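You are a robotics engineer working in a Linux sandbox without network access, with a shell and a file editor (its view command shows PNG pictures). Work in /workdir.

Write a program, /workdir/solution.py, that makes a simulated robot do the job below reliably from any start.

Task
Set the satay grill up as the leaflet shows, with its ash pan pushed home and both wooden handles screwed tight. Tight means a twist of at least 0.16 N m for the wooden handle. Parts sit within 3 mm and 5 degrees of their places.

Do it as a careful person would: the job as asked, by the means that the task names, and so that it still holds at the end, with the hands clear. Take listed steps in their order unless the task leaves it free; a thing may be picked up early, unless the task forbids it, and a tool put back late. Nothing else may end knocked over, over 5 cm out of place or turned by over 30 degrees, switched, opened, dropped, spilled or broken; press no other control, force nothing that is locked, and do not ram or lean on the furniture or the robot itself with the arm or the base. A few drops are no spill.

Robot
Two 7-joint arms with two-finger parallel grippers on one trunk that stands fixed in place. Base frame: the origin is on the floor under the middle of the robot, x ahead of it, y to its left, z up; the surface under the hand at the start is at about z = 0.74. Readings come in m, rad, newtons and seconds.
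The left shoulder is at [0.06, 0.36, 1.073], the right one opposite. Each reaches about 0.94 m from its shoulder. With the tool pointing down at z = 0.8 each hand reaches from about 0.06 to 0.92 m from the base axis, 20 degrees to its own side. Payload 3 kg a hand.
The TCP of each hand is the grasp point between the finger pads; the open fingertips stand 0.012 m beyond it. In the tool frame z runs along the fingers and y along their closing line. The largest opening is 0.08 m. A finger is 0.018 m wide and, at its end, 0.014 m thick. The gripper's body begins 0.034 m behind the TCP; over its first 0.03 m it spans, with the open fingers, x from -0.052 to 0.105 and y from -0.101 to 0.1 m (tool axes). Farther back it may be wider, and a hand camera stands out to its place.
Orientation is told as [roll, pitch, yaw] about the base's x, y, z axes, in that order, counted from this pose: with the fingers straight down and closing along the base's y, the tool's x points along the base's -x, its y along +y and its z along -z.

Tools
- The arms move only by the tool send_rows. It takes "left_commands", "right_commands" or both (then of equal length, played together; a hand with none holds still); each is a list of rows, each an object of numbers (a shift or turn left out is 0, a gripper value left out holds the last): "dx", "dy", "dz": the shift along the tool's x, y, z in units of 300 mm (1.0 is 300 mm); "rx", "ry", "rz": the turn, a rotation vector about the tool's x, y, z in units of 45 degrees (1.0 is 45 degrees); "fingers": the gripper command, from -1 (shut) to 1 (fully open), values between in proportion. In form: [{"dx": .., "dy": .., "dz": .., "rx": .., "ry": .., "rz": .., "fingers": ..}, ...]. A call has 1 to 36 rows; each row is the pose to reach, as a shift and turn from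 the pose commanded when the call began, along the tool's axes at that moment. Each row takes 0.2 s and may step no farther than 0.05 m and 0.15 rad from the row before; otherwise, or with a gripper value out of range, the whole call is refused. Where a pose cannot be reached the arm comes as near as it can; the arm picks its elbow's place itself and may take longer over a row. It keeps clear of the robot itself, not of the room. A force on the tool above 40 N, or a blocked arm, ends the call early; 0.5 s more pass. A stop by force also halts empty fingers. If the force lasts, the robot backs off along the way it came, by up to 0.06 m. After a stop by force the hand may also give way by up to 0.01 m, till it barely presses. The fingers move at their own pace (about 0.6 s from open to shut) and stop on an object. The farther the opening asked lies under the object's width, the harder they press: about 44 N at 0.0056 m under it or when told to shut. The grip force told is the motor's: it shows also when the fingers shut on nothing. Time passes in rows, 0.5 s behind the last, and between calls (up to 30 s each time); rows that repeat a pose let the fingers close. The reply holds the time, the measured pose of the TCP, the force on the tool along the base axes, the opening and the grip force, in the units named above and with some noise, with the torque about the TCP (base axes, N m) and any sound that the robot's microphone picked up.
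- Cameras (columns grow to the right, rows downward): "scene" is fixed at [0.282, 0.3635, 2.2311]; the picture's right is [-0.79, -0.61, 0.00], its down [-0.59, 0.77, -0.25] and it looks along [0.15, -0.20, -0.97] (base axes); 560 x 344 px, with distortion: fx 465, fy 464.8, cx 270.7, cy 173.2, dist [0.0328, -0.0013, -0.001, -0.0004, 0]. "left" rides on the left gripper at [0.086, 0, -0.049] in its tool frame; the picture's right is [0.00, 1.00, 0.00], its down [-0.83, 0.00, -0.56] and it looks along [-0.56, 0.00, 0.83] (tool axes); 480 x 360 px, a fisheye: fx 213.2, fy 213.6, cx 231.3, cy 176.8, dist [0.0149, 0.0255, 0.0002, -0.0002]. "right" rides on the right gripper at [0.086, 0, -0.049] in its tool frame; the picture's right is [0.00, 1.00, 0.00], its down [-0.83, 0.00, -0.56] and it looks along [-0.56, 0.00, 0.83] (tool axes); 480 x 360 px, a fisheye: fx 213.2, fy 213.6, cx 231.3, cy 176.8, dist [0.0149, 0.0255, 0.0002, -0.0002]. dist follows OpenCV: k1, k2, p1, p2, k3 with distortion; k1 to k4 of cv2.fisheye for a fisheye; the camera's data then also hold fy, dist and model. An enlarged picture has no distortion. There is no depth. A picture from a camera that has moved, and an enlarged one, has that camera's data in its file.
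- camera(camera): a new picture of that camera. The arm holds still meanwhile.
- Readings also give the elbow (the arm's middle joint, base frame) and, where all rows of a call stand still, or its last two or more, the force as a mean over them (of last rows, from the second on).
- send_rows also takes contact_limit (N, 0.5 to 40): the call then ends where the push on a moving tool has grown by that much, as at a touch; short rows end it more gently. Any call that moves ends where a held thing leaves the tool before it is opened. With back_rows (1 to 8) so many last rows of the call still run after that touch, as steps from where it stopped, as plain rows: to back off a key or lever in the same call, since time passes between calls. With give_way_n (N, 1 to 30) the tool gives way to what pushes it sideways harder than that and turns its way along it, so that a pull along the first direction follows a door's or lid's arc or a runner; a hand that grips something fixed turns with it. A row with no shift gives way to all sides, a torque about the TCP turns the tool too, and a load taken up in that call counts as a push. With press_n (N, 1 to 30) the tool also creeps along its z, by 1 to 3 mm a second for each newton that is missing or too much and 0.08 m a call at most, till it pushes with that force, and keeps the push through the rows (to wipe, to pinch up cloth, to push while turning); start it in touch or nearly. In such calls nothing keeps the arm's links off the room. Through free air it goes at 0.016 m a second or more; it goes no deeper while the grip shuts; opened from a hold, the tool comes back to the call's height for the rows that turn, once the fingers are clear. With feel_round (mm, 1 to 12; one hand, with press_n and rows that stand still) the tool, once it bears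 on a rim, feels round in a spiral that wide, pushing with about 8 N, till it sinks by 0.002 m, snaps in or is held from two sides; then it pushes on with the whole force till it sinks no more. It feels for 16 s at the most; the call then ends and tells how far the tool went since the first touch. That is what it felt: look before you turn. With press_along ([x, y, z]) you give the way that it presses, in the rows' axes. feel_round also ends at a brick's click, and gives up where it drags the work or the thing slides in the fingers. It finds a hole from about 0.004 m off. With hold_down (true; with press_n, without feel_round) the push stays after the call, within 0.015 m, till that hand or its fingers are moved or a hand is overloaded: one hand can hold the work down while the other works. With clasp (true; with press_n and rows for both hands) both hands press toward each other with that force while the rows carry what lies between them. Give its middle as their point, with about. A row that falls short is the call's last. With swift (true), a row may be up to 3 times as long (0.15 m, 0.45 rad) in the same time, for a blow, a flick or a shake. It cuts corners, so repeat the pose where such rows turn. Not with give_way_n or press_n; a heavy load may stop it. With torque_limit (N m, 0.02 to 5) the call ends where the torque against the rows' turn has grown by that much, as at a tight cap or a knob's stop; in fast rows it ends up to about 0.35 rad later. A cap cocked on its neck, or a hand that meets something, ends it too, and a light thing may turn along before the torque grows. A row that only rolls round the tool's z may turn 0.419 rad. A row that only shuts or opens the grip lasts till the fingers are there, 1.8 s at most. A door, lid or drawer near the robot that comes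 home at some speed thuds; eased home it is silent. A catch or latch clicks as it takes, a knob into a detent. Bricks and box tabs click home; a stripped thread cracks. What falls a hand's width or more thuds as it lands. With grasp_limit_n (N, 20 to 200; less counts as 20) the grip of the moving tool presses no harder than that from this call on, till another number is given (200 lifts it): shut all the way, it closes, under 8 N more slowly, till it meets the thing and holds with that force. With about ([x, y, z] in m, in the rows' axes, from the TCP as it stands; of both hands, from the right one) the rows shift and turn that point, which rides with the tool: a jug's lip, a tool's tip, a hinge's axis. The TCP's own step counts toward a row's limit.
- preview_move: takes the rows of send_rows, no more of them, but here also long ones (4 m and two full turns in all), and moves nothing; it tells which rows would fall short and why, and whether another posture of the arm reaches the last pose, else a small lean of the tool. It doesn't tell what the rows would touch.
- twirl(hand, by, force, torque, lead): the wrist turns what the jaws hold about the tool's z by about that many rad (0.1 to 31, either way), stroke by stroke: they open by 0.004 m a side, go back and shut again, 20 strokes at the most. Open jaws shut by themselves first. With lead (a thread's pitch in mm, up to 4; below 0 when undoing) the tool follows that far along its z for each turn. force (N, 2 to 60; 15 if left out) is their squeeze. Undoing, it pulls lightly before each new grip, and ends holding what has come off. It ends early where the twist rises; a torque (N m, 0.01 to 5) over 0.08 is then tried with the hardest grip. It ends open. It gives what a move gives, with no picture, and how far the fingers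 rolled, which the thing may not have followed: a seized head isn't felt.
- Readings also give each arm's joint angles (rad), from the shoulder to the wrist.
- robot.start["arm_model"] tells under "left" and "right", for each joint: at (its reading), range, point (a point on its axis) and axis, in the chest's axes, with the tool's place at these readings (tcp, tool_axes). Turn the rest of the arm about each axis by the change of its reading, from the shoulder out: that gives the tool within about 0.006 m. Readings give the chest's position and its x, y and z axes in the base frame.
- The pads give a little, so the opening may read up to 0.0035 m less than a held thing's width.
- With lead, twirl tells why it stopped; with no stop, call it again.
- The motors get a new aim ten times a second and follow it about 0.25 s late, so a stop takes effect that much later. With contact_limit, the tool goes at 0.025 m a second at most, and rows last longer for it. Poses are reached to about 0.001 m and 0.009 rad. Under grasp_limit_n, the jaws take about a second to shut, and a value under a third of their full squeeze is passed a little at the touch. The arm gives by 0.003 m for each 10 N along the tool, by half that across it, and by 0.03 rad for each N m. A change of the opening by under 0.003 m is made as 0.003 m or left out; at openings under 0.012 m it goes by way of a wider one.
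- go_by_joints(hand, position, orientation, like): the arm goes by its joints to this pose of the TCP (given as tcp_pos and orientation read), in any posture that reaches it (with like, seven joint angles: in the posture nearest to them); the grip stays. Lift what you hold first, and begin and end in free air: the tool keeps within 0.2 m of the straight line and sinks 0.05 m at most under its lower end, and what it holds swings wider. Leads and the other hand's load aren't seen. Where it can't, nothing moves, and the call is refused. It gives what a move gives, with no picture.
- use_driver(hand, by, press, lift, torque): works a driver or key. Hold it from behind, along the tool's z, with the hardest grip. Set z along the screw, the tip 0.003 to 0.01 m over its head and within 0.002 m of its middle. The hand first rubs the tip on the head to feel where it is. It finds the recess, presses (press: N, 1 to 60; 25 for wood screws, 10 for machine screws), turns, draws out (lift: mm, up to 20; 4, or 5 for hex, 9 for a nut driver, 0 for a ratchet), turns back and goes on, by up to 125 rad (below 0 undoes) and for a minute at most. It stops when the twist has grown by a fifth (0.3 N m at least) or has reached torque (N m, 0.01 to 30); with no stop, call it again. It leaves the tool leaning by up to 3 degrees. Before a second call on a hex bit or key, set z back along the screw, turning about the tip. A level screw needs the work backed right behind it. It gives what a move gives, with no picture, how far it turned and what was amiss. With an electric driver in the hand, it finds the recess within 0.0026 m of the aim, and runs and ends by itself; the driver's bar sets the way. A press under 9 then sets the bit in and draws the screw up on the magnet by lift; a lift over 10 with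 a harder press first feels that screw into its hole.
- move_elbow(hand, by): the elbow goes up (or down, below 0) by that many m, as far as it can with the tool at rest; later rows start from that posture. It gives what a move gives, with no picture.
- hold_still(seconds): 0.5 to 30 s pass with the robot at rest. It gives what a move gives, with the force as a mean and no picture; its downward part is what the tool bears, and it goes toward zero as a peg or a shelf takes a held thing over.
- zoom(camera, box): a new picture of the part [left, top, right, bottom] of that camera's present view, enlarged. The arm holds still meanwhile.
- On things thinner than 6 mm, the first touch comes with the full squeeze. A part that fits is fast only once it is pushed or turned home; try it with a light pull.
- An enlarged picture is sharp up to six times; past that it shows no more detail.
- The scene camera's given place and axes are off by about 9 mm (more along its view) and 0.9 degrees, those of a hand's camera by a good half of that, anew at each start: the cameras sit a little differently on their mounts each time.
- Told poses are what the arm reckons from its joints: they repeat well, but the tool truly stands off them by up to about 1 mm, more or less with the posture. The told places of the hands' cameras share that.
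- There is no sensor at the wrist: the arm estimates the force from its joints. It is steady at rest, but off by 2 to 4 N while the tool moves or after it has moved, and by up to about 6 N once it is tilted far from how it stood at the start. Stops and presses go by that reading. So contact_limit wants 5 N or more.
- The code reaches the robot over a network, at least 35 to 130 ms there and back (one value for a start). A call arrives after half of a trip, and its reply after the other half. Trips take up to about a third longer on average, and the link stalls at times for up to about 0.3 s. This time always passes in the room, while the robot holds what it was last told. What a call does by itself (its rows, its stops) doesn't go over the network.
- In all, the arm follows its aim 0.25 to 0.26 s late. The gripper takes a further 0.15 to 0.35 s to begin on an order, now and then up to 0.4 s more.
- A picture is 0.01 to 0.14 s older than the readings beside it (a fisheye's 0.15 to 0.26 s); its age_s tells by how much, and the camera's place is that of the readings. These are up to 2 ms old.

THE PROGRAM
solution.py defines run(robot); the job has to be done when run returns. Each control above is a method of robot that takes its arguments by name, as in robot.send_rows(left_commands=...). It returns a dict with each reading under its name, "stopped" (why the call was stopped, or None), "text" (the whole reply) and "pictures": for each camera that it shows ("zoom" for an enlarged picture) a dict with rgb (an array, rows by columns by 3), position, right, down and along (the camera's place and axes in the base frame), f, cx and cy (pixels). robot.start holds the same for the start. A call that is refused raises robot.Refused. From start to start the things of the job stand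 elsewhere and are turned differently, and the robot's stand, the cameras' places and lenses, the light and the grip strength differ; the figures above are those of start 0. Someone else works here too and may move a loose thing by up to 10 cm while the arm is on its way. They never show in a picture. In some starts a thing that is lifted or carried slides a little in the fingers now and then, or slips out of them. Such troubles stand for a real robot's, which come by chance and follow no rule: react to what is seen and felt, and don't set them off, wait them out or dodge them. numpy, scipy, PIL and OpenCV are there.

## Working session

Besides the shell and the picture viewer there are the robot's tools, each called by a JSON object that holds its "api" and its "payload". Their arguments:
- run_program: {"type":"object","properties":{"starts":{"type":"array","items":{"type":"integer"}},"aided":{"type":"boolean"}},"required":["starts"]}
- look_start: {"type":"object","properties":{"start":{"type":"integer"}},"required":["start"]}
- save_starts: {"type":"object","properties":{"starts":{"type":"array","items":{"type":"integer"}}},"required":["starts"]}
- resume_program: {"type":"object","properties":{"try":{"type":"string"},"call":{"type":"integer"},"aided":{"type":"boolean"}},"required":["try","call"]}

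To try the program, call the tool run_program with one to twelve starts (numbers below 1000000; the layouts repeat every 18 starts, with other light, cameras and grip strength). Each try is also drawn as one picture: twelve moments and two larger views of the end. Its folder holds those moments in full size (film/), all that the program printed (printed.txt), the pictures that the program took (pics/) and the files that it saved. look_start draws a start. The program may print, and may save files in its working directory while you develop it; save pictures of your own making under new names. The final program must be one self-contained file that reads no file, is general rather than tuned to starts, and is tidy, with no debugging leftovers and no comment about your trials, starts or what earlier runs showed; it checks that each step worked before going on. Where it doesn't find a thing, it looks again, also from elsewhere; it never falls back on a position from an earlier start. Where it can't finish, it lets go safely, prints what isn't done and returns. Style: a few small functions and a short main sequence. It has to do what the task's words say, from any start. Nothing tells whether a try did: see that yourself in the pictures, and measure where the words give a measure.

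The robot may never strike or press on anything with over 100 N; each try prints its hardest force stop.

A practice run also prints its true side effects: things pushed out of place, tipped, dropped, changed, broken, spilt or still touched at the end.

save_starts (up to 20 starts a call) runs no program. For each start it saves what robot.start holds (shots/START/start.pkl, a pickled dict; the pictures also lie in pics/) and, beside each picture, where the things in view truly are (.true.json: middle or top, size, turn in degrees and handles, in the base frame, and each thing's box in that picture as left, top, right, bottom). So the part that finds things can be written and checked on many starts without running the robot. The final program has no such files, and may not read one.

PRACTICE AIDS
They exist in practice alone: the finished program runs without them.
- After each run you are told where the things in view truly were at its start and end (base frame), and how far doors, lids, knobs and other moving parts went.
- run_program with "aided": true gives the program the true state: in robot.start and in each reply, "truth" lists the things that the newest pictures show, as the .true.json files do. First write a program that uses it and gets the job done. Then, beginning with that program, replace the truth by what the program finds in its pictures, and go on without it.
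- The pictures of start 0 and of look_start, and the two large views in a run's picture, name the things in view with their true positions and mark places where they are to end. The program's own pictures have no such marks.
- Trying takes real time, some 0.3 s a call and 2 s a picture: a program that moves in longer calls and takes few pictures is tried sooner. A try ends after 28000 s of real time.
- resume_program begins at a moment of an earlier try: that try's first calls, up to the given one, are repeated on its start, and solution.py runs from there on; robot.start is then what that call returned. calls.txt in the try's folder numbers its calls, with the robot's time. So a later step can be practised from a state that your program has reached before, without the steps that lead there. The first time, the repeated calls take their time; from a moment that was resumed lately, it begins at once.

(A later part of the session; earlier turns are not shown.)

```bash
cd /workdir; cat src/f_planning.py
```

```text
# ---------------------------------------------------------------- planning

HOVER = shift(z=0.06)
RELAY_COST = 5


def raised(pose, height):
    return shift(z=max(0, height - pose[2, 3])) @ pose


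def before(tools, distance):
    """The poses from which open fingers come down to the tool's poses without sweeping sideways."""
    across, along, poses = tools[..., :3, 1], tools[..., :3, 2], tools.copy()
    poses[..., :3, 3] += distance * unit((0, 0, 1) - across[..., 2:] * (across + across[..., 2:] * along))
    return poses


def misgivings(arm, tools):
    """What speaks against poses near those at which a step went wrong."""
    return 2 * sum(abs(tools - pose).max((-1, -2)) < 0.08 for pose in arm.mishaps)


def find_way(arm, start, target, relief, cloud, other, lowest=0.06):
    """The lowest way for the hand and its load that keeps clear of all and of the other arm."""
    if relief.crowding(cloud, target) == np.inf:
        return None
    for height, long_way in product(TABLE + np.arange(lowest, 0.32, 0.025), (False, True)):
        a, b = raised(start, height), raised(target, height)
        across = [a, *sweep(a, b, long_way)]
        if relief.crowding(cloud, [a, b]).max() > 0.3:
            continue
        path = [*straight(start, a), *across, b, *straight(b, target)]
        posture = arm.posture(path)
        smooth, ease = abs(np.diff(posture.joints, axis=0)).max() < 0.6, posture.ease(relief)
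        if (smooth and ease.min() >= min(0, ease[0]) and apart(posture.balls, other).min() > 0.025
                and relief.crowding(cloud, across).max() <= 0.3):
            return path
    return None


@dataclass
class Move:
    """One hand takes a thing from one pose to another, which may be its seat."""
    thing: Thing
    arm: Arm
    grasp: Grasp
    start: np.ndarray
    end: np.ndarray
    seat: np.ndarray = None


@dataclass
class Stroke:
    """One hand draws a thing along the table to the end pose, with the tool at these poses."""
    thing: Thing
    arm: Arm
    tools: np.ndarray
    end: np.ndarray
    seat = None


class World:
    """What is known of the table, and what the arms can do there."""

    def __init__(self, link):
        self.link, self.arms = link, [Arm(link, "left", 1), Arm(link, "right", -1)]
        self.things, self.heaps, self.top = [], np.zeros(CELLS.shape[:2]), None
        self.fallen = []        # the things that slipped, each at the pose where it left the fingers
        self.untight = None     # the handle that is on its stud but not yet known to be tight
        self.variations = cycle([(0, 0.03, 0), (-0.03, 0.07, 0), (-0.02, -0.01, 0.02)])

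    def all(self, kind):
        return [thing for thing in self.things if thing.kind is kind]

    @property
    def grill(self):
        return self.all(GRILL)[0]

    def loose(self, kind):
        return [thing for thing in self.all(kind) if thing.seat is None]

    def free_seats(self, kind):
        taken = [thing.seat for thing in self.all(kind)]
        return [seat for seat in kind.seats if not any(seat is other for other in taken)]

    def hints(self, kind):
        """The poses round which to seek a thing of that kind."""
        return ([thing.pose for thing in self.loose(kind) + self.fallen if thing.kind is kind]
                + [self.grill.pose @ seat for seat in self.free_seats(kind)])

    def whole_grill(self):
        return [thing for thing in self.things if thing.kind is GRILL or thing.seat is not None]

    def strays(self):
        """The loose things that lie in the grill, on it or against it."""
        floors = Relief(self.whole_grill(), 0 * self.heaps).floors[0]
        clouds = {thing: apply(thing.pose, thing.kind.shape.cloud) for kind in LEAFLET_ORDER for thing in self.loose(kind)}
        return [thing for thing, cloud in clouds.items() if (values_at(floors, cloud[cloud[:, 2] > TABLE + 0.05], MM) > 30).any()]

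    def put_grill(self, pose):
        change = pose @ inv(self.grill.pose)
        for thing in self.whole_grill():
            thing.pose = change @ thing.pose

    def others(self, *things):
        return [thing for thing in self.things if thing not in things]

    def blocks(self, thing):
        """What may hide a thing from a camera."""
        loads = {arm.load: arm.pose @ arm.held for arm in self.arms if arm.load}
        bodies = [(other.kind.shape, loads.get(other, other.pose)) for other in self.others(thing)]
        return bodies + [(arm.hand, arm.pose) for arm in self.arms]

    def relief(self, *without):
        return Relief(self.others(*without), self.heaps)

    def other_arm(self, arm):
        return self.arms[arm is self.arms[0]]

    def strain(self, arm, tools, relief):
        """How much speaks against each pose for the arm; without end where it is out of reach."""
        posture = arm.posture(tools)
        ease = posture.ease(relief)
        fine = (ease > 0.1) & (apart(posture.balls, self.other_arm(arm).parked_balls) > 0.03)
        return np.where(fine, 3 * (1 - ease) ** 2 + posture.span ** 2 + misgivings(arm, tools), np.inf)

    def holds(self, kind, poses, relief, approach=HOVER, taking=False):
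        """What speaks against holding a thing, by arm, pose, spin and grasp."""
        if len(poses) > 60:
            return in_batches(lambda some: self.holds(kind, some, relief, approach, taking), poses, axis=1)
        total = np.full((2, len(poses), len(kind.spins), len(kind.grasps)), np.inf)
        for grasp, costs in zip(kind.grasps, np.moveaxis(total, -1, 0)):
            hand, tools = hand_shape(grasp.opening), np.array(poses)[:, None] @ kind.spins @ (grasp.taking if taking else grasp.pose)
            stages = np.array([tools, before(tools, 0.06) if taking else approach @ tools])
            corners = apply(stages, np.vstack(hand.solids))
            worth = (corners[..., 2] > TABLE + (values_at(self.heaps, corners) + 3) * MM).all((0, -1)) & (tools[..., 2, 2] < 0.1)
            for arm, cost in zip(self.arms, costs):
                cost[worth] = self.strain(arm, stages[:, worth], relief).max(0)
            worth = np.isfinite(costs).any(0)
            costs[:, worth] += grasp.cost + relief.crowding(hand.cloud, tools[worth])
        return total

    def seat_holds(self, kind, seat, relief):
        entry = self.grill.pose @ place(*kind.entry) @ inv(self.grill.pose)
        costs = self.holds(kind, [self.grill.pose @ seat], relief, entry)
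        return np.where([grasp.fitting for grasp in kind.grasps], costs, np.inf)

    def supports(self, cloud, poses):
        return values_at(cv2.erode(self.top, disc(5)), apply(poses, cloud[::10])).all(1)

    def spots(self, kind, relief):
        """Free places where a thing can be put down for a while."""
        turned = [turn(z=yaw * DEG) @ rest for rest in kind.rests for yaw in range(0, kind.period_on(rest), 30)]
        poses = np.array([shift(x, y, TABLE) @ pose for x in np.arange(0.4, 0.85, 0.05)
                          for y in np.arange(-0.5, 0.6, 0.05) for pose in turned]).reshape(-1, 4, 4)
        poses = poses[self.supports(kind.shape.cloud, poses)]
        return list(poses[relief.crowding(kind.shape.cloud, poses, 4 * MM) == 0])

    def workable(self, thing, relief, starts, ends, poses, seats):
        """The best pair of holds between which there is a way, as a move with its cost."""
        kind, best = thing.kind, np.argsort((starts.min(2, keepdims=True) + ends).min((0, 2, 3)))[:40]
        total = starts[:, :, :, None, :] + ends[:, best, None, :, :]
        order = np.argsort(total, axis=None)[:40]
        for a, p, first, last, g in zip(*np.unravel_index(order[np.isfinite(total.flat[order])], total.shape)):
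            arm, grasp = self.arms[a], kind.grasps[g]
            move = Move(thing, arm, grasp, thing.pose @ kind.spins[first], poses[best[p]] @ kind.spins[last], seats[best[p]])
            cloud = np.vstack([hand_shape(round(grasp.width)).cloud, apply(inv(grasp.pose), kind.shape.cloud)])
            if find_way(arm, HOVER @ move.start @ grasp.pose, self.entry(move) @ grasp.pose, relief, cloud,
                        self.other_arm(arm).parked_balls):
                return total[a, p, first, last, g], move
        return np.inf, None

    def entry(self, move):
        """The pose from which the thing goes straight to the move's end."""
        if move.seat is None:
            return shift(z=0.03) @ move.end
        return self.grill.pose @ place(*move.thing.kind.entry) @ inv(self.grill.pose) @ move.end

    def next_move(self, thing):
        """The move that takes a thing to a seat, or else to a spot on its way there."""
        kind, relief, seats = thing.kind, self.relief(thing), self.free_seats(thing.kind)
        starts = self.holds(kind, [thing.pose], relief, taking=True)
        ends = np.concatenate([self.seat_holds(kind, seat, relief) for seat in seats], 1)
        direct = self.workable(thing, relief, starts, ends, [self.grill.pose @ seat for seat in seats], seats)
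        if direct[0] < 2 * RELAY_COST or not np.isfinite(starts).any():
            return direct
        spots = self.spots(kind, relief) + [self.grill.pose @ RING] * (kind is HANDLE and bool(self.free_seats(POT)))
        if not spots:
            return direct
        stops, onward = self.holds(kind, spots, relief), ends.min((1, 2), keepdims=True)
        for _ in range(2):
            rest = (stops + onward).min((0, 2, 3), keepdims=True) + RELAY_COST
            onward = np.minimum(onward, (stops + rest).min((1, 2), keepdims=True))
        detour = norm(np.array(spots)[:, :2, 3] - self.grill.pose[:2, 3], axis=1)[:, None, None]
        relayed = self.workable(thing, relief, starts, stops + rest + detour, spots, [None] * len(spots))
        return min(direct, relayed, key=lambda found: found[0])

    def move_away(self, things, coming):
        """A move that takes the first thing that can be moved out of the way of what is coming."""
        points = np.vstack([apply(other.pose, other.kind.shape.cloud[::10]) for other in coming])
        for thing in things:
            kind, now, later = thing.kind, self.relief(thing), Relief(self.others(thing) + coming, self.heaps)
            if spots := [spot for spot in self.spots(kind, now) if gap(spot, thing.pose)[0] > 0.04]:
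                room = cdist(np.array(spots)[:, :3, 3], points).min(1) - kind.shape.radius
                ends = self.holds(kind, spots, later) + 30 * (0.1 - room).clip(0)[:, None, None]
                starts = self.holds(kind, [thing.pose], now, taking=True)
                if move := self.workable(thing, now, starts, ends, spots, [None] * len(spots))[1]:
                    return move
        return None

    def plan_move(self, kind):
        """The best move toward a seat for a thing of that kind, or else one that makes room for it."""
        strays = self.strays()
        if strays and strays[0].kind is not kind and (move := self.move_away(strays, [self.grill])):
            return move
        things = [thing for thing in strays if thing.kind is kind] or self.loose(kind)
        if move := min(map(self.next_move, things), key=lambda found: found[0])[1]:
            return move
        stuck = things[0]
        if as_handled(stuck) is not stuck and (stroke := plan_slide(self, stuck)):
            return stroke
        coming = [stuck] + [Thing(kind, self.grill.pose @ place(*kind.entry) @ seat) for seat in self.free_seats(kind)]
        room = apply(np.array([thing.pose for thing in coming]), kind.shape.cloud).reshape(-1, 3)
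        gaps = {other: cdist(apply(other.pose, other.kind.shape.cloud[::5]), room).min()
                for later in LEAFLET_ORDER for other in self.loose(later) if other is not stuck}
        return self.move_away(sorted((other for other in gaps if gaps[other] < 0.1), key=gaps.get), coming)


# ---------------------------------------------------------------- planning to slide the shield

PRESSES = FLAT_SHIELD.spins[:, None] @ [grasp.pose for grasp in FLAT_SHIELD.grasps]


def as_handled(thing):
    """A shield that lies on the table is too wide to grip; the open fingertips press on it instead."""
    if thing.kind is SHIELD and thing.middle[2] < TABLE + 0.02:
        return Thing(FLAT_SHIELD, flat(*thing.middle[:2], TABLE, yaw_of(thing.pose)))
    return thing


def press_costs(world, poses, relief):
    """What speaks against pressing on the flat shield, where the table bears it: by arm, pose, spin and grasp."""
    tools = poses[:, None, None] @ PRESSES
    borne = values_at(world.top, apply(tools, FINGERTIPS.sketch[::10])).all(-1)
    return np.where(borne, world.holds(FLAT_SHIELD, poses, relief), np.inf)


def plan_stroke(world, shield, end, relief):
    """The stroke that draws the flat shield straight to a place, if there is one. It may rub along what it touches at first."""
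    start = max(as_handled(shield).pose @ FLAT_SHIELD.spins, key=lambda pose: pose[:2, 0] @ end[:2, 0])
    path = np.array([start, *straight(start, end, 0.015, 0.06)])
    overlaps = (values_at(relief.floors[0], apply(path, FLAT_SHIELD.shape.cloud), MM) > 3).sum(1)
    if gap(start, end)[1] > 0.65 or (overlaps > 2 * np.minimum.accumulate(overlaps)).any():
        return None
    costs = press_costs(world, path, relief).max(1)
    arm, spin, grasp = np.unravel_index(costs.argmin(), costs.shape)
    return Stroke(shield, world.arms[arm], path @ PRESSES[spin, grasp], end @ SHIELD.rests[0]) if costs.min() < np.inf else None


def plan_slide(world, shield):
    """The next stroke on the flat shield's way to jut out over the table's front edge, where a finger gets under it."""
    relief, edge = world.relief(shield), CELLS[world.top.argmax(0), range(CELLS.shape[1])][world.top.any(0)]
    poses = np.array([flat(x + inward, y, TABLE, yaw * DEG) for inward in np.arange(0.028, 0.45, 0.04)
                      for x, y in edge[25:-25:13] for yaw in range(0, 180, 15)])
    poses = poses[relief.crowding(FLAT_SHIELD.shape.cloud[::5], poses, 4 * MM) <= 1]
    poses = np.array([as_handled(shield).pose, *poses[press_costs(world, poses, relief).min((0, 2, 3)) < np.inf]])
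    seat = world.seat_holds(SHIELD, SHIELD.seats[0], relief).min((1, 2), keepdims=True)
    finish = np.r_[np.inf, (world.holds(SHIELD, poses[1:] @ SHIELD.rests[0], relief, taking=True) + seat).min((0, 2, 3))]
    marks = np.c_[poses[:, :2, 3], 0.2 * poses[:, :1, 0] * poses[:, :2, 0]]
    steps = cdist(marks, marks)
    steps *= steps < np.c_[[0.12] + [0.07] * (len(poses) - 1)]
    for _ in range(40):
        costs, previous = dijkstra(steps, indices=0, return_predecessors=True)
        stop = np.argmin(10 * costs + finish)
        while stop:
            if stroke := plan_stroke(world, shield, poses[stop], relief):
                return stroke
            steps[0, stop], stop = 0, previous[stop]
    return None


# ---------------------------------------------------------------- planning to carry the grill

# Grips come in sets for opposite walls and, last, for the two handles; either hand may take either set of a pair.
GRIPS = [[Grasp(side * x, side * y, 100 + abs(tilt) / 10, 3, yaw, tilt, cost=abs(tilt) / 30) for yaw in yaws for tilt in (0, -30, 30)]
         for x, y, yaws in [(138.5, 0, (90, -90))] + [(x, y, (0, 180)) for x in (70, 90) for y in (-50.5, 50.5)] for side in (1, -1)]
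GRIPS += [[Grasp(side * 197, 0, 116, 32, yaw, cost=2, play=14) for yaw in range(30, 360, 60)] for side in (1, -1)]
GRIP_POSES = np.array([[grip.pose for grip in grips] for grips in GRIPS])
CARRY_COST, UNWORKABLE = 6, 40


@dataclass
class Carry:
    """Both hands take the grill with these grips and carry it through these poses."""
    grips: list
    path: np.ndarray


def two_hand_costs(world, poses, relief):
    """What speaks against holding the grill: by pose, and by pair of sets, left grip and right grip."""
    hand, own = hand_shape(14).cloud, Relief(world.whole_grill(), 0 * world.heaps)
    fixed = np.array([[grip.cost + own.crowding(hand_shape(grip.opening).cloud, world.grill.pose @ grip.pose)[0]
                       for grip in grips] for grips in GRIPS])
    if world.free_seats(HANDLE):
        fixed[-2:] = np.inf
    opposite = np.arange(len(GRIPS)) ^ 1
    postures, costs = [], []
    for arm, walls in zip(world.arms, (slice(None), opposite)):
        tools = poses[:, None, None] @ GRIP_POSES[walls]
        postures.append(arm.posture(tools))
        ease = postures[-1].ease(relief)
        cost = np.where(ease > 0.15, 3 * (1 - ease) ** 2 + fixed[walls] + misgivings(arm, tools), np.inf)
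        cost[np.isfinite(cost)] += relief.crowding(hand[::2], tools[np.isfinite(cost)])
        costs.append(cost)
    (left, right), total = postures, costs[0][..., None] + costs[1][..., None, :]
    pose, wall, a, b = fine = np.nonzero(np.isfinite(total))
    ones, others = left.balls[pose, wall, a], right.balls[pose, wall, b]
    room = np.minimum(apart(ones, others), apart(ones[:, BULKY], others[:, BULKY]) - 0.03)
    total[fine] += np.where(room > 0.03, 60 * (0.06 - room).clip(0), np.inf)
    return total.reshape(len(poses), -1)


def plan_carry(world, start, end, relief):
    """The easiest carry between two poses, if there is one."""
    steps = np.array([start, *straight(start, end, 0.012, 0.05)])
    cloud = np.vstack([apply(inv(world.grill.pose) @ thing.pose, thing.kind.shape.cloud) for thing in world.whole_grill()])
    for lift in (0.015, 0.035, 0.06):
        path = shift(z=lift) @ steps
        if relief.crowding(cloud, path).max() <= 1:
            costs = two_hand_costs(world, np.array([start, *path[::3], end]), relief).max(0)
            wall, a, b = np.unravel_index(costs.argmin(), (len(GRIPS), 6, 6))
            return Carry([GRIPS[wall][a], GRIPS[wall ^ 1][b]], path) if costs.min() < np.inf else None
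    return None


def free_grill_poses(world, yaws, step, relief):
    poses = np.array([flat(x, y, TABLE, yaw * DEG) for x in np.arange(0.5, 0.8, step)
                      for y in np.arange(-0.1, 0.26, step) for yaw in yaws])
    cloud = GRILL.shape.cloud
    poses = poses[world.supports(cloud[cloud[:, 2] < 0.03], poses)]
    return poses[relief.crowding(cloud, poses, 4 * MM) <= 1]


def seat_costs(world, poses, kind, seat, relief):
    """For each pose of the grill: what speaks against fitting a thing there, with a plain grasp."""
    tools = np.array([seat @ spin @ grasp.pose for spin in kind.spins for grasp in kind.grasps if not grasp.cost])
    slack = np.max([arm.posture(poses[:, None] @ tools).slack for arm in world.arms], (0, 2))
    crowding = relief.crowding(kind.shape.cloud[::3], poses @ place(*kind.entry) @ seat)
    return (np.where(slack > 0.2, 3 * (1 - slack) ** 2, np.inf) + crowding).clip(max=UNWORKABLE)


def pick_costs(world, poses, thing, relief, grill):
    """For each pose of the grill: what speaks against picking a loose thing up."""
    kind, into = thing.kind, world.grill.pose @ inv(poses)
    costs, best = world.holds(kind, [thing.pose], relief, taking=True)[:, 0], np.full(len(poses), 1.0 * UNWORKABLE)
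    for hold in zip(*np.unravel_index(np.argsort(costs, axis=None)[:np.isfinite(costs).sum()], costs.shape)):
        arm, spin, grasp = world.arms[hold[0]], kind.spins[hold[1]], kind.grasps[hold[2]]
        tool, hand = thing.pose @ spin @ grasp.taking, hand_shape(grasp.opening).cloud
        low = hand[apply(tool, hand)[:, 2] < TABLE + 0.16][::2]
        worse = (best > costs[hold]) & (arm.posture(tool).ease(grill, into) > 0.15)
        best[worse] = np.minimum(best[worse], costs[hold] + grill.crowding(low, into[worse] @ tool))
    return best + UNWORKABLE * (grill.crowding(kind.shape.cloud[::3], into @ thing.pose, 4 * MM) > 1)


def awkwardness(world, poses):
    """For each pose of the grill: what speaks against the free seats, and against each loose thing."""
    seats, picks = np.zeros(len(poses)), {}
    for rank, kind in enumerate(LEAFLET_ORDER):
        fitted = [Thing(other, world.grill.pose @ seat)
                  for other in LEAFLET_ORDER[:rank + (len(kind.seats) > 1)] for seat in world.free_seats(other)]
        grill = Relief(world.whole_grill() + fitted, 0 * world.heaps)
        later = Relief([thing for other in LEAFLET_ORDER[rank + 1:] for thing in world.loose(other)], world.heaps)
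        seats += sum(seat_costs(world, poses, kind, seat, later) for seat in world.free_seats(kind))
        picks.update({thing: pick_costs(world, poses, as_handled(thing), later, grill) for thing in world.loose(kind)})
    return seats, picks


def grill_plans(world):
    """Places for the grill, the most promising first: the carries that lead there, and the things that it would hem in."""
    here, relief = world.grill.pose, world.relief(*world.whole_grill())
    ends = np.array([here, *free_grill_poses(world, (-100, -90, -80), 0.015, relief)])
    poses = np.array([*ends, *free_grill_poses(world, (-15, 0, 15, 90, 165, 180, 195), 0.03, relief)])
    seats, picks = awkwardness(world, ends)
    finish = seats + 5 * UNWORKABLE * (ends[:, 1, 0] > -0.8)
    finish += sum(cost * (1 + (cost[0] >= UNWORKABLE) / 2) for cost in picks.values())
    holds = in_batches(lambda some: two_hand_costs(world, some, relief), poses, 150)
    legs = np.array([(hold + holds).min(1) for hold in holds]) / 2 + CARRY_COST
    legs += 10 * norm(poses[:, None, :2, 3] - poses[:, :2, 3], axis=2)
    legs[poses[:, :2, 0] @ poses[:, :2, 0].T < -0.3] = np.inf
    for _ in range(50):
        costs, previous = dijkstra(np.where(np.isfinite(legs), legs, 0), indices=0, return_predecessors=True)
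        stop = last = np.argmin(costs[:len(ends)] + finish)
        if costs[last] + finish[last] == np.inf:
            return
        carries = []
        while stop and (carry := plan_carry(world, poses[previous[stop]], poses[stop], relief)):
            carries.insert(0, carry)
            stop = previous[stop]
        if stop:
            legs[previous[stop], stop] = np.inf
            continue
        yield carries, [thing for thing, cost in picks.items() if cost[last] >= UNWORKABLE > cost[0]]
        finish[abs(ends - ends[last]).max((1, 2)) < 0.02] = np.inf
    yield [], []


def pretend(move):
    move.thing.pose, move.thing.seat = move.end, move.seat
    return move


def rehearse(world, kinds, carries, hemmed_in):
    """Plays a plan through in thought. Gives how many of the kinds it leaves undone, and the moves that clear its way."""
    saved = [(thing.pose, thing.seat) for thing in world.things]
    way = [Thing(GRILL, pose) for carry in carries for pose in carry.path[::-3]]
    clearing = [pretend(move) for thing in hemmed_in if (move := world.move_away([thing], way))]
    if carries:
        world.put_grill(on_table(carries[-1].path[-1]))
    for _ in range(20):
        undone = [kind for kind in kinds if world.free_seats(kind)]
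        if not (undone and (move := world.plan_move(undone[0]))):
            break
        pretend(move)
    for thing, state in zip(world.things, saved):
        thing.pose, thing.seat = state
    return len(undone), clearing


def plan_grill(world, kinds):
    """The moves and carries after which things of these kinds can all be fitted, or else the most of them."""
    plans = []
    for carries, hemmed_in in islice(grill_plans(world), 10):
        plans.append((*rehearse(world, kinds, carries, hemmed_in), carries))
        if not plans[-1][0]:
            break
    return min(plans, key=lambda plan: plan[0])[1:]
```

```bash
cd /workdir; cat src/e_arms.py; cat dev/log.py; cat dev/load.py
```

```text
# ---------------------------------------------------------------- arms

SHOULDER = np.array([0.06, 0.36, 1.073])
UPPER_ARM, FOREARM, WRIST_OFFSET, WRIST_TO_TCP = 0.3266, 0.3928, 0.088, 0.207
HAND_BALLS = np.array([(0, -60, -70), (0, 60, -70), (60, 0, -70), (0, 0, -140), (0, 0, -200), (0, 0, -260)]) * MM
BALL_RADIUS = 0.058
BULKY = [4, 5, 6, 11, 12]   # the balls round the wrist


def angle_about(axis, a, b):
    return np.arctan2(dot(np.cross(a, b), axis), dot(a, b))


class Posture:
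    """About how an arm stands at each of many tool poses, with its elbow on top: its joints,
    balls that cover it, and its slack (under 0: out of reach; 1: at ease)."""

    def __init__(self, side, tools):
        shoulder, along, up = SHOULDER * (1, side, 1), tools[..., :3, 2], np.array([0, 0, 1])
        wrist = flange = tools[..., :3, 3] - WRIST_TO_TCP * along - shoulder
        for _ in range(5):
            span, ahead = norm(wrist, axis=-1, keepdims=True), unit(wrist * (1, 1, 0))
            rise = np.arcsin(wrist[..., 2:] / span)
            at_shoulder, at_wrist = (np.arccos(np.clip((a * a + span * span - b * b) / (2 * a * span), -1, 1))
                                     for a, b in ((UPPER_ARM, FOREARM), (FOREARM, UPPER_ARM)))
            pitch, across = rise - at_wrist - 0.212, np.cross(up, ahead)
            forearm = np.cos(pitch) * ahead + np.sin(pitch) * up
            hinge = np.cross(forearm, along) + 0.8 * (across - dot(across, along) * along)
            out = np.cross(along, unit(hinge))
            wrist = flange - WRIST_OFFSET * out
        roll, bend = angle_about(forearm, across, hinge), angle_about(unit(hinge), forearm, along)
        twist = (side * angle_about(-along, out, -tools[..., :3, 0]) + 1.25 * PI) % (2 * PI) - PI
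        self.joints = np.concatenate([
            -side * np.arctan2(ahead[..., 1:2], ahead[..., :1]), 1.315 - rise - at_shoulder, 0 * span,
            0.467 + at_shoulder + at_wrist, -side * roll, bend, twist - PI / 4], -1)
        self.slack = np.concatenate([
            (0.706 - span) / 0.03, (2.2 - abs(roll)) / 0.6, (bend + 0.45) / 0.3, (2.75 - abs(twist)) / 0.5,
            (norm(hinge, axis=-1, keepdims=True) - 0.3) / 0.3, (dot(wrist, ahead) - 0.17) / 0.05], -1).min(-1).clip(max=1)
        elbow = UPPER_ARM * (np.cos(rise + at_shoulder) * ahead + np.sin(rise + at_shoulder) * up)
        links = np.stack([shoulder + elbow + t * (wrist - elbow) for t in np.linspace(0, 1, 7)], -2)
        self.span = span[..., 0]
        self.balls = np.concatenate([links, apply(tools, HAND_BALLS)], -2)
        self.wrist = links[..., -1:, :] + 0.07 * np.stack([-forearm, 0 * wrist, unit(hinge), -unit(hinge)], -2)

    def ease(self, relief, moved=np.eye(4)):
        """The slack, or less where the wrist or the end of the forearm comes down near something."""
        points = apply(moved, self.wrist)[..., None, :] + BALL_RADIUS * unit(box((-2, 0, 2), (-2, 0, 2), (-1, -3)))
        room = (points[..., 2] - TABLE - values_at(relief.floors[-1], points, MM) * MM).min((-1, -2))
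        return np.minimum(self.slack, room / 0.03)


def apart(balls, others):
    """How far one arm stays from the other."""
    squares = dot(balls, balls) + dot(others, others).swapaxes(-1, -2) - 2 * balls @ others.swapaxes(-1, -2)
    return np.sqrt(abs(squares.min((-1, -2)))) - 2 * BALL_RADIUS


def straight(a, b, step=0.035, swing=0.11):
    distance, angle = gap(a, b)
    return between(a, b, int(max(distance / step, angle / swing)) + 1)


def sweep(a, b, long_way=False):
    """Poses on the straight way from a to b that turn about the vertical and lean evenly."""
    ends = []
    for pose in (a, b):
        w, x, y, z = Rotation.from_matrix((pose @ DOWN)[:3, :3]).as_quat(scalar_first=True)
        yaw = 2 * np.arctan2(z, w)
        ends.append(np.r_[pose[:3, 3], yaw, twist_of(turn(z=-yaw) @ pose @ DOWN)[3:5]])
    change = ends[1] - ends[0]
    change[3] = (change[3] + PI) % (2 * PI) - PI
    change[3] -= long_way * np.sign(change[3]) * 2 * PI
    count = int(max(norm(change[:3]) / 0.035, norm(change[3:]) / 0.11)) + 1
    steps = (ends[0] + change * i / count for i in range(1, count + 1))
    return [flat(*step[:4]) @ turn(*step[4:]) @ DOWN for step in steps]


def row(move):
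    twist = twist_of(move) / ([0.3] * 3 + [PI / 4] * 3)
    return dict(zip(("dx", "dy", "dz", "rx", "ry", "rz"), map(float, twist)))


class Link:
    """The robot's controls, with its newest readings."""

    def __init__(self, robot):
        self.robot, self.readings = robot, dict(robot.start)

    def call(self, control, **arguments):
        try:
            reply = getattr(self.robot, control)(**arguments)
        except self.robot.Refused as refusal:
            raise Trouble(f"the robot refused {control}: {refusal}") from None
        self.readings.update(reply)
        return reply

    def drive(self, paths, opening=None, **options):
        """Leads each arm through its poses. Tells why the move was stopped, if it was."""
        fingers = {} if opening is None else {"fingers": opening / 0.04 - 1}
        paths = {arm: [*path, path[-1]] for arm, path in paths.items()}
        for first in range(0, max(map(len, paths.values())), 36):
            commands = {f"{arm.name}_commands": [row(inv(arm.pose) @ pose) | fingers for pose in path[first:first + 36]]
                        for arm, path in paths.items()}
            stopped = self.call("send_rows", **commands, **options)["stopped"]
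            if stopped:
                return stopped
        return None


class Arm:
    """One arm with its gripper and its camera."""

    def __init__(self, link, name, side):
        self.link, self.name, self.side = link, name, side
        self.parked = flat(0.48, 0.03 + side * 0.6, 1.04, -side * 1.15) @ DOWN @ turn(y=-0.35)
        self.parked_balls = self.posture(self.parked).balls
        self.picture = link.readings["pictures"][name]
        self.mount, self.mount_error = inv(self.pose) @ camera_pose(self.picture), np.eye(4)
        self.table_tint = None
        self.load = None        # the thing between the fingers
        self.held = None        # ... its pose in the tool's frame
        self.taken_at = None    # ... and where it was picked up
        self.mishaps = []       # the poses at which a step went wrong

    def reading(self, key):
        return self.link.readings[f"{self.name}_{key}"]

    @property
    def pose(self):
        pose = shift(*self.reading("tcp_pos"))
        pose[:3, :3] = Rotation.from_euler("xyz", self.reading("orientation")).as_matrix()
        return pose @ DOWN

    @property
    def hand(self):
        return hand_shape(2 * round(self.reading("opening") / (2 * MM)))

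    @property
    def cloud(self):
        """Points on the hand and on its load, in the tool's frame."""
        load = [apply(self.held, self.load.kind.shape.cloud)] if self.load else []
        return np.vstack([self.hand.cloud, *load])

    @property
    def balls(self):
        return self.posture(self.pose).balls

    def posture(self, tools):
        return Posture(self.side, np.asarray(tools))

    def look(self):
        return View(self.link.call("camera", camera=self.name)["pictures"][self.name], self)

    def zoom(self, points):
        """An enlarged picture of the points."""
        pixels = project(self.picture, apply(inv(self.pose @ self.mount), points))
        middle, half = (pixels.min(0) + pixels.max(0)) / 2, np.clip(np.ptp(pixels, axis=0).max() / 2, 40, 170)
        middle = middle.clip(half, np.array(self.picture["rgb"].shape[1::-1]) - half)
        frame = [round(edge) for edge in (*middle - half, *middle + half)]
        return View(self.link.call("zoom", camera=self.name, box=frame)["pictures"]["zoom"], self)

    def follow(self, path, opening=None, **options):
        stopped = self.link.drive({self: path}, opening, **options)
        distance, angle = gap(self.pose, path[-1])
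        if stopped or distance > 0.012 or angle > 0.06:
            raise Trouble(f"the {self.name} hand did not get where it was sent ({stopped})")

    def settle(self, target):
        """Goes straight to a near pose and takes out what is left of the error."""
        for _ in range(3):
            self.follow(straight(self.pose, target, 0.015), contact_limit=15)
            distance, angle = gap(self.pose, target)
            if distance < 0.6 * MM and angle < 0.35 * DEG:
                return

    def feel(self, target, within):
        """Goes slowly toward a pose till it is there or touches; tells whether it came within that many mm.
        The force reading is rough, so it tries twice. Without a touch, a stretched arm may lag a little more."""
        for _ in range(2):
            touched = self.link.drive({self: straight(self.pose, target, 0.004)}, contact_limit=10)
            if gap(self.pose, target)[0] < (within if touched else within + 2) * MM:
                return True
        return False

    def lift_elbow(self):
        if self.balls[0, 2] - self.reading("elbow")[2] > 0.025:
            self.link.call("move_elbow", hand=self.name, by=0.2)

    def untwist(self):
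        """Brings the joints back, if the shoulder has turned over. The hand has to be in free air."""
        joints = self.posture(self.pose).joints
        if abs(joints - self.reading("joint angles")).max() > 1.5:
            self.link.call("go_by_joints", hand=self.name, position=self.reading("tcp_pos"),
                           orientation=self.reading("orientation"), like=joints.tolist())

    def grip(self, opening):
        self.link.call("send_rows", **{f"{self.name}_commands": [{"fingers": opening / 0.04 - 1}]})

    def close_on(self, grasp):
        """Shuts the fingers; tells whether they hold something of the grasp's width."""
        self.grip(0)
        return max(0.6, grasp.width - 6) < self.reading("opening") / MM < grasp.width + 3


# ======== development logging (not part of the final program)
import pickle, time, traceback, os
_log = open('log.txt', 'w'); _state = dict(calls=0, truth=[], t=0, world=None)
def log(*a):
    print('[%d %.0fs]' % (_state['calls'], _state['t']), *a, file=_log, flush=True)
def _r(v, n=1): return np.round(np.asarray(v, float), n).tolist()
def true_pose(t):
    n=t['name'].split()[-1]; P=flat(*t['centre'][:2],t['foot_top_z'][0],t['yaw']*DEG)
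    if n=='grill': return n,GRILL,P@shift(y=0.0295)
    if n=='pan': return n,PAN,P@shift(y=-0.033)
    if n=='handle': return n,HANDLE,(flat(*t['centre'],t['yaw']*DEG)@turn(y=-PI/2) if t['tilt']>45 else flat(*t['centre'],0))@shift(z=-0.0265)
    if n=='block': return n,BLOCK,P@turn(z=PI/2)
    return n,dict(grate=GRATE,log=LOG,bar=BAR,shield=SHIELD,pot=POT,lid=LID).get(n),P
def _versus(shape, pose):
    c = apply(pose, shape.middle)[0]; best = None
    for t in _state['truth']:
        n, K, P = true_pose(t)
        if K is not None and K.shape is shape:
            tc = apply(P, shape.middle)[0] if K is GRILL else np.array(t['centre'])
            if best is None or norm(c - tc) < norm(best[0]): best = (c - tc, t)
    return '' if best is None else 'err %s tilt %s/%.1f yaw %s/%.1f' % (_r(best[0] / MM), best[1]['tilt'], np.arccos(np.clip(pose[2, 2], -1, 1)) / DEG, best[1]['yaw'], yaw_of(pose) / DEG)
_call = Link.call
def call(self, control, **kw):
    _state['calls'] += 1
    r = _call(self, control, **kw)
    _state['t'] = r.get('t', _state['t'])
    if r.get('truth') and control in ('camera', 'zoom'):
        _state['truth'] = r['truth']; _state.setdefault('truths', {})[_state['calls']] = r['truth']
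    extra = [l for l in r['text'].split('\n') if l and not l.startswith(('left_', 'right_', 't:', 'chest', 'truth', 'stopped', 'hardest', 'stops so')) and 'joints allow' not in l and control not in ('camera', 'zoom')]
    opts = {k: v for k, v in kw.items() if 'commands' not in k}
    if control == 'go_by_joints': opts = dict(before=_state.get(kw['hand']), after=r[kw['hand'] + '_joint angles']); extra.append('UNTWIST')
    for h in ('left', 'right'): _state[h] = r.get(h + '_joint angles', _state.get(h))
    if 'short by' in r['text']: extra.append(str([_state['left'], _state['right']]))
    if r.get('stopped') or extra:
        hands = [h for h in ('left', 'right') if h + '_commands' in kw or kw.get('hand') == h]
        log('  ', control, opts, (r.get('stopped') or '')[:90], ' / '.join(extra)[:400], [(_r(r[h + '_contact_force']), r[h + '_opening']) for h in hands])
    return r
Link.call = call
_fit_pose = fit_pose
_names = {id(k.shape): k.name for k in LEAFLET_ORDER + [GRILL, BLOCK]}
def fit_pose(shape, pose, views, axes, spread, blocks=(), **kw):
    p, q = _fit_pose(shape, pose, views, axes, spread, blocks, **kw)
    if len(views) < 4:
        import sys
        f = sys._getframe(1); who = f.f_code.co_name if f.f_code.co_name != 'fit_resting' else f.f_back.f_code.co_name
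        if who == 'fit_freely': who = f.f_back.f_code.co_name + ('' if spread[0] < 3 else '_wide')
        if who == '<genexpr>': who = 'refit_load' if spread[0] < 2 else 'wide'
        if who == 'fit_grill': who = 'own' if 'dist' in views[0].picture else 'side'
        log('   fit', who, _names[id(shape)], 'q %.2f' % q, 'chg', _r(twist_of(inv(axes) @ p @ inv(pose) @ axes) / MM_AND_DEG), _versus(shape, p))
        _state.setdefault('fits', []).append((_state['calls'], _names[id(shape)], pose, p, axes, spread, [v.pose for v in views], [v.hand[1] for v in views], [(_names.get(id(b), None) or round(2000 * abs(b.solids[0][:, 1]).min()), P) for b, P in blocks]))
    return p, q
def dump(world):
    pickle.dump(dict(things=[(t.kind.name, t.pose, None if t.seat is None else [i for i, s in enumerate(t.kind.seats) if s is t.seat][0]) for t in world.things],
                     heaps=world.heaps.astype(np.int16), top=world.top, arms=[(a.mount_error, a.table_tint) for a in world.arms]), open('state%03d.pkl' % _state['calls'], 'wb'))
def restore(world, path):
    d = pickle.load(open(path, 'rb')); K = {k.name: k for k in LEAFLET_ORDER + [GRILL, BLOCK]}
    world.things = [Thing(K[n], p, None if s is None else K[n].seats[s]) for n, p, s in d['things']]; world.heaps = d['heaps'].astype(float); world.top = d['top']
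    for a, (m, t) in zip(world.arms, d['arms']): a.mount_error, a.table_tint = m, t
def _wrap(name):
    f = globals().get(name)
    if f is None: return
    def g(*a, **k):
        w = a[0] if isinstance(a[0], World) else None; t0 = time.process_time()
        if name == 'look_round' and RESUME and not _state.get('resumed'):
            _state['resumed'] = True; restore(w, '/workdir/runs/%s/state%03d.pkl' % RESUME[:2]); _state['calls'] = RESUME[1]
            if len(RESUME) < 3: return None
        if name == 'look_round' and w.things: dump(w)
        if name == 'take_stock' and a[1] is None: return
        if name == 'pick':
            dump(w); m = a[1]; k_ = m.thing.kind
            log('PICK', k_.name, m.arm.name, 'grasp', [i for i, x in enumerate(k_.grasps) if x is m.grasp], 'from', _r(m.start[:3, 3], 3), 'to', _r(m.end[:3, 3], 3), 'seat' if m.seat is not None else 'spot', 'dq', [_r(x.reading('joint angles') - x.posture(x.pose).joints)[:3:2] for x in w.arms])
        else: log(name.upper(), *[x.kind.name if isinstance(x, Thing) else x.name for x in a if isinstance(x, (Thing, Kind, Arm))])
        try: r = f(*a, **k)
        except Trouble as e:
            log('TROUBLE in', name, e); raise
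        if name == 'take_stock':
            log('  found', ' '.join(t.kind.name.split()[-1] + '*' * (t.seat is not None) for t in w.things), [_r(twist_of(x.mount_error) / MM_AND_DEG) for x in w.arms], 'cpu %.0f' % (time.process_time() - t0)); dump(w)
        return r
    globals()[name] = g
for _n in ('look_round', 'take_stock', 'install', 'pick', 'put_aside', 'fit_in', 'carry_grill', 'slide', 'let_go', 'screw_tight', 'push_home', 'feel_onto_stud', 'inspect', 'look_along'): _wrap(_n)
_anywhere = Overview.find_anywhere
def find_anywhere(self, kind, hints):
    n = len(self.known); _anywhere(self, kind, hints); t = self.known[-1]
    if n == len(self.known): return log('  anywhere', kind.name, 'NOT FOUND')
    _state['truth'] = list({(x['name'], tuple(x['centre'])): x for c, T in _state.get('truths', {}).items() if c > _state['calls'] - 22 for x in T}.values())
    log('  anywhere', kind.name, 'at', _r(t.middle, 3), 'in grill', _r(apply(inv(self.known[0].pose), t.middle)[0] / MM, 0), _versus(*t.body))
Overview.find_anywhere = find_anywhere
_run = run
def run(robot):
    import socket; log('START', time.strftime('%H:%M:%S'), socket.gethostname(), os.cpu_count(), os.getcwd())
    try: _run(robot)
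    except Exception:
        log(traceback.format_exc()); print(traceback.format_exc()[-150:])
    pickle.dump(_state.get('fits'), open('fits.pkl', 'wb')); pickle.dump(_state.get('truths'), open('truths.pkl', 'wb')); log('END', time.strftime('%H:%M:%S'), 'cpu %.0f' % time.process_time())
_link_init = Link.__init__
def _init(self, robot):
    _link_init(self, robot)
    if RESUME:
        self.readings.update(robot.hold_still(seconds=0.5))
        self.readings['pictures'] = {n: robot.camera(camera=n)['pictures'][n] for n in ('left', 'right')}
Link.__init__ = _init
import sys,pickle,time,glob; sys.path.insert(0,'/workdir')
def source(parts='abcdefgh'): return ''.join(open(f).read() for f in sorted(glob.glob('/workdir/src/[%s]_*.py'%parts)))
def survey(s): return pickle.load(open(f'/workdir/runs/012_start{s}/survey.pkl' if s<9 else f'/workdir/runs/013_start{s+18}/survey.pkl','rb'))
from PIL import Image
def sheet(ims,name,cols=3,rot=True):
    import numpy as np
    ims=[i[::-1,::-1] if rot else i for i in ims]
    h=max(i.shape[0] for i in ims); w=max(i.shape[1] for i in ims)
    ims=[np.pad(i,((0,h-i.shape[0]),(0,w-i.shape[1]),(0,0))) for i in ims]
    while len(ims)%cols: ims.append(np.zeros_like(ims[0]))
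    Image.fromarray(np.vstack([np.hstack(ims[i:i+cols]) for i in range(0,len(ims),cols)])).save(name)
def true_pose(t):
    n=t['name'].split()[-1]; P=flat(*t['centre'][:2],t['foot_top_z'][0],t['yaw']*DEG)
    if n=='grill': return n,GRILL,P@shift(y=0.0295)
    if n=='pan': return n,PAN,P@shift(y=-0.033)
    if n=='handle': return n,HANDLE,(flat(*t['centre'],t['yaw']*DEG)@turn(y=-PI/2) if t['tilt']>45 else flat(*t['centre'],0))@shift(z=-0.0265)
    if n=='block': return n,BLOCK,P@turn(z=PI/2)
    S=dict(grate=GRATE,log=LOG,bar=BAR,shield=SHIELD,pot=POT,lid=LID).get(n)
    return n,S,P
def all_truth(D):
    T={}
    for v in D:
        for t in v.get('truth') or []: T[(t['name'],tuple(t['centre']))]=t
    return [x for x in map(true_pose,T.values()) if x[1]]
class FakeArm:
    def __init__(s,name): import numpy as np; s.name=name; s.side=1 if name=='left' else -1; s.mount_error=np.eye(4); s.hand=hand_shape(80); s.table_tint=None; s.mount=shift(0.086,0,-0.049)@turn(y=-0.597)@turn(z=PI/2); s.pose=np.eye(4)
def views_of(s,tags=('park',0,1,2,3,4)):
    A={n:FakeArm(n) for n in('left','right')}; D=[v for v in survey(s) if v['tag'] in tags]
    return [View(v['pic'],A[v['hand']]) for v in D],list(A.values()),all_truth([v for v in survey(s) if v['tag']!='leaflet'])
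def world_of(s):
    W=fake_world(); d=pickle.load(open(f'/workdir/dev/world{s}.pkl','rb'))
    K={k.name:k for k in LEAFLET_ORDER+[GRILL,BLOCK]}
    W.things=[Thing(K[n],p) for n,p in d['things']]; W.heaps=d['heaps']; W.top=d['top']; return W
def draw_world(W,label=''):
    R=W.relief(); h=R.floors[0][::3,::3].astype(float).clip(0); im=cv2.applyColorMap((np.sqrt(h/280)*255).clip(0,255).astype(np.uint8),cv2.COLORMAP_TURBO)[...,::-1].copy(); im[(W.top==0)&(h<4)]=40
    im=im[::-1,::-1][20:300,40:580].copy(); cv2.putText(im,str(label),(5,25),0,0.8,(255,255,255),2); return im
def load_pic(path):
    import json, numpy as np
    d=json.load(open(path.replace('.png','.json'))); d['rgb']=np.array(Image.open(path).convert('RGB')); return d
def overlay(view,bodies,box=None,k=3):
    import numpy as np, cv2
    im=cv2.resize(view.picture['rgb'],None,fx=k,fy=k,interpolation=cv2.INTER_CUBIC); im=(255*(im/255.)**0.7).astype(np.uint8)
    for (shape,pose),col in zip(bodies,[(255,0,0),(0,255,0),(0,255,255),(255,0,255),(255,255,0)]*4):
        P=inv(view.pose)@pose; i=shape.outline(inv(P)[:3,3]); pts=apply(P,shape.points[i]); pts=pts[pts[:,2]>0.005]
        for u,v in (view.pixels(pts)+0.5)*k-0.5: cv2.circle(im,(int(round(u)),int(round(v))),1,col,-1)
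    return im if box is None else im[box[1]*k:box[3]*k,box[0]*k:box[2]*k]
def run_views(run):
    """{call: View} for a run, with its calibration, and the fits that it made"""
    import numpy as np, os
    d=f'/workdir/runs/{run}'; calls=[int(l.split()[0]) for l in open(d+'/calls.txt') if l.split()[-1]=='camera']
    pics=[p for p in sorted(glob.glob(d+'/pics/*.png')) if not os.path.basename(p).startswith('000') and 'zoom' not in p]
    st=pickle.load(open(sorted(glob.glob(d+'/state*.pkl'))[0],'rb')); A={}
    for n,(m,t) in zip(('left','right'),st['arms']): A[n]=FakeArm(n); A[n].mount_error=m; A[n].table_tint=t
    class Lazy(dict):
        def __missing__(s,c):
            p=pics[calls.index(c)]; s[c]=View(load_pic(p),A[p.split('_')[-1][:-4]]); return s[c]
    V=Lazy(); V.calls=calls
    return V,pickle.load(open(d+'/fits.pkl','rb'))
def run_fits(run):
    """views, and fits as dicts with the true centre"""
    import re, numpy as np
    V,F=run_views(run); K={k.name:k for k in LEAFLET_ORDER+[GRILL,BLOCK]}; out=[]
    L=[l for l in open(f'/workdir/runs/{run}/log.txt') if '    fit ' in l]; assert len(L)==len(F)
    for f,l in zip(F,L):
        m=re.search(r'err (\[.*?\]) tilt (\S+)/\S+ yaw (\S+)/',l); k=K[f[1]]
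        out.append(dict(call=f[0],kind=k,init=f[2],pose=f[3],axes=f[4],spread=f[5],who=l.split()[3],n=len(f[6]),more=f[8:],
            true=None if not m else apply(f[3],k.shape.middle)[0]-np.array(eval(m[1]))*MM,tilt=m and float(m[2]),yaw=m and float(m[3])))
    return V,out
def recalibrate(run,V):
    G=pickle.load(open(sorted(glob.glob(f'/workdir/runs/{run}/state*.pkl'))[0],'rb'))['things'][0][1]
    W=[V[c] for c in V.calls[:12]]
    for v in W: v.hand=(hand_shape(80),v.tool)
    G,q,E=calibrate(W,G); G,q,E=max((G,q,E),calibrate(W,G),key=lambda r:r[1])
    for a,e in E.items(): a.mount_error=e
    return G

class Run:
    """A run of the newer log format: its views by call, and its fits with views, blocks and truth."""
    def __init__(s,run):
        import re, os, numpy as np
        s.d=d=f'/workdir/runs/{run}'; s.K={k.name:k for k in LEAFLET_ORDER+[GRILL,BLOCK]}
        s.calls=[int(l.split()[0]) for l in open(d+'/calls.txt') if l.split()[-1] in('camera','zoom')]
        s.pics=[p for p in sorted(glob.glob(d+'/pics/*.png')) if not os.path.basename(p).startswith('000')]
        s.calls=s.calls[-len(s.pics):]
        F=pickle.load(open(d+'/fits.pkl','rb')) or []; L=[l for l in open(d+'/log.txt') if '    fit ' in l]; assert len(L)==len(F); s.fits=[]; s.cache={}
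        for f,l in zip(F,L):
            m=re.search(r'err (\[.*?\]) tilt (\S+)/\S+ yaw (\S+)/',l); k=s.K[f[1]]
            s.fits.append(dict(call=f[0],kind=k,init=f[2],pose=f[3],axes=f[4],spread=f[5],who=l.split()[3],poses=f[6],tools=f[7],blocks=f[8],q=float(l.split(' q ')[1].split()[0]),
                true=None if not m else apply(f[3],k.shape.middle)[0]-np.array(eval(m[1]))*MM,tilt=m and float(m[2]),yaw=m and float(m[3])))
    def picture(s,c): return load_pic(s.pics[s.calls.index(c)])
    def blocks(s,f): return [(s.K[n].shape if isinstance(n,str) else hand_shape(n),P) for n,P in f['blocks']]
    def views(s,f):
        import numpy as np
        out=[]; i=s.calls.index(f['call'])
        for P,T in zip(f['poses'],f['tools']):
            c=min(s.calls[max(0,i-1):i+1][::-1],key=lambda c:round(norm(np.array(s.picture(c)['position'])-(T@FakeArm('left').mount)[:3,3]),3))
            a=FakeArm('left'); v=View(s.picture(c),a); a.mount_error=inv(v.told)@P
            hands=[(n,B) for n,B in f['blocks'] if not isinstance(n,str) and norm(B[:3,3]-T[:3,3])<0.003]
            v.hand=(hand_shape(hands[0][0] if hands else f['kind'].grasps[0].opening//2*2 if f['kind'].grasps else 14),T); out.append(v)
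        return out
    def at(s,call,who=None): return [f for f in s.fits if f['call']==call and who in(None,f['who'])][-1]

def first_views(run):
    R=Run(run); A={n:FakeArm(n) for n in('left','right')}
    V=[View(load_pic(p),A[p.split('_')[-1][:-4]]) for p in R.pics[:12]]
    st=pickle.load(open(sorted(glob.glob(R.d+'/state*.pkl'))[0],'rb'))
    return R,V,A,st

def fake_view(pic,arm):
    arm.pose=camera_pose(pic)@inv(arm.mount); return View(pic,arm)
def survey_at(run,call):
    """The 12 views of the survey that begins after that call, and the last state before it."""
    import os
    R=Run(run); A={n:FakeArm(n) for n in('left','right')}; S=sorted(glob.glob(R.d+'/state*.pkl'),key=lambda p:int(p.split('state')[-1][:-4]))
    before=[p for p in S if int(p.split('state')[-1][:-4])<=call] or S[:1]; st=pickle.load(open(before[-1],'rb'))
    for n,(m,t) in zip(A,st['arms']): A[n].mount_error=m; A[n].table_tint=t
    i=[c>call for c in R.calls].index(True)
    V=[fake_view(load_pic(p),A[p.split('_')[-1][:-4]]) for p in R.pics[i:i+12]]
    return V,[Thing(R.K[n],p,None if k is None else R.K[n].seats[k]) for n,p,k in st['things']]

def fake_world(V=None,things=(),heaps=None,top=None):
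    W=World.__new__(World); W.link=None; W.fallen=[]; W.things=list(things); W.heaps=np.zeros(CELLS.shape[:2]) if heaps is None else heaps.astype(float); W.top=top; W.arms=[]
    for name,side in(('left',1),('right',-1)):
        old=[v.arm for v in V or [] if v.arm.name==name]
        a=old[0] if old else FakeArm(name); a.load=None; a.mishaps=[]
        a.parked=flat(0.48,0.03+side*0.6,1.04,-side*1.15)@DOWN@turn(y=-0.35); a.posture=lambda t,side=side:Posture(side,np.asarray(t)); a.parked_balls=a.posture(a.parked).balls; a.pose=a.parked
        W.arms.append(a)
    return W
def state_of(run,call,after=False):
    d=f'/workdir/runs/{run}'; S=sorted(glob.glob(d+'/state*.pkl'),key=lambda p:int(p.split('state')[-1][:-4])); n=lambda p:int(p.split('state')[-1][:-4])
    return pickle.load(open([p for p in S if n(p)>call][0] if after else ([p for p in S if n(p)<=call] or S[:1])[-1],'rb'))
def with_stand(W):
    front=cv2.dilate(W.top,disc(3)).argmax(0); front[front==0]=np.median(front[front>0]); W.heaps=np.where(STAND,15,W.heaps.clip(0)-PIT*(np.c_[:len(W.heaps)]<front)); return W

class Plain:
    """A run of the final build: its pictures by call, with the cameras calibrated anew from the first survey."""
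    def __init__(s,run,grill=None):
        import os
        s.d=d=f'/workdir/runs/{run}'; s.calls=[int(l.split()[0]) for l in open(d+'/calls.txt') if l.split()[-1] in('camera','zoom')]
        s.pics=[p for p in sorted(glob.glob(d+'/pics/*.png')) if not os.path.basename(p).startswith('000')]; assert len(s.pics)==len(s.calls)
        s.arms={n:FakeArm(n) for n in('left','right')}; s.world=fake_world(); s.world.arms=list(s.arms.values())
        for a in s.world.arms: a.load=None
        s.first=[s.view(c) for c in s.calls[:12]]; find_grill(s.world,s.first)
    def view(s,c,opening=80,arm=None):
        p=s.pics[s.calls.index(c)]; a=s.arms[arm or p.split('_')[-1][:-4]]; a.hand=hand_shape(opening); return fake_view(load_pic(p),a)
```

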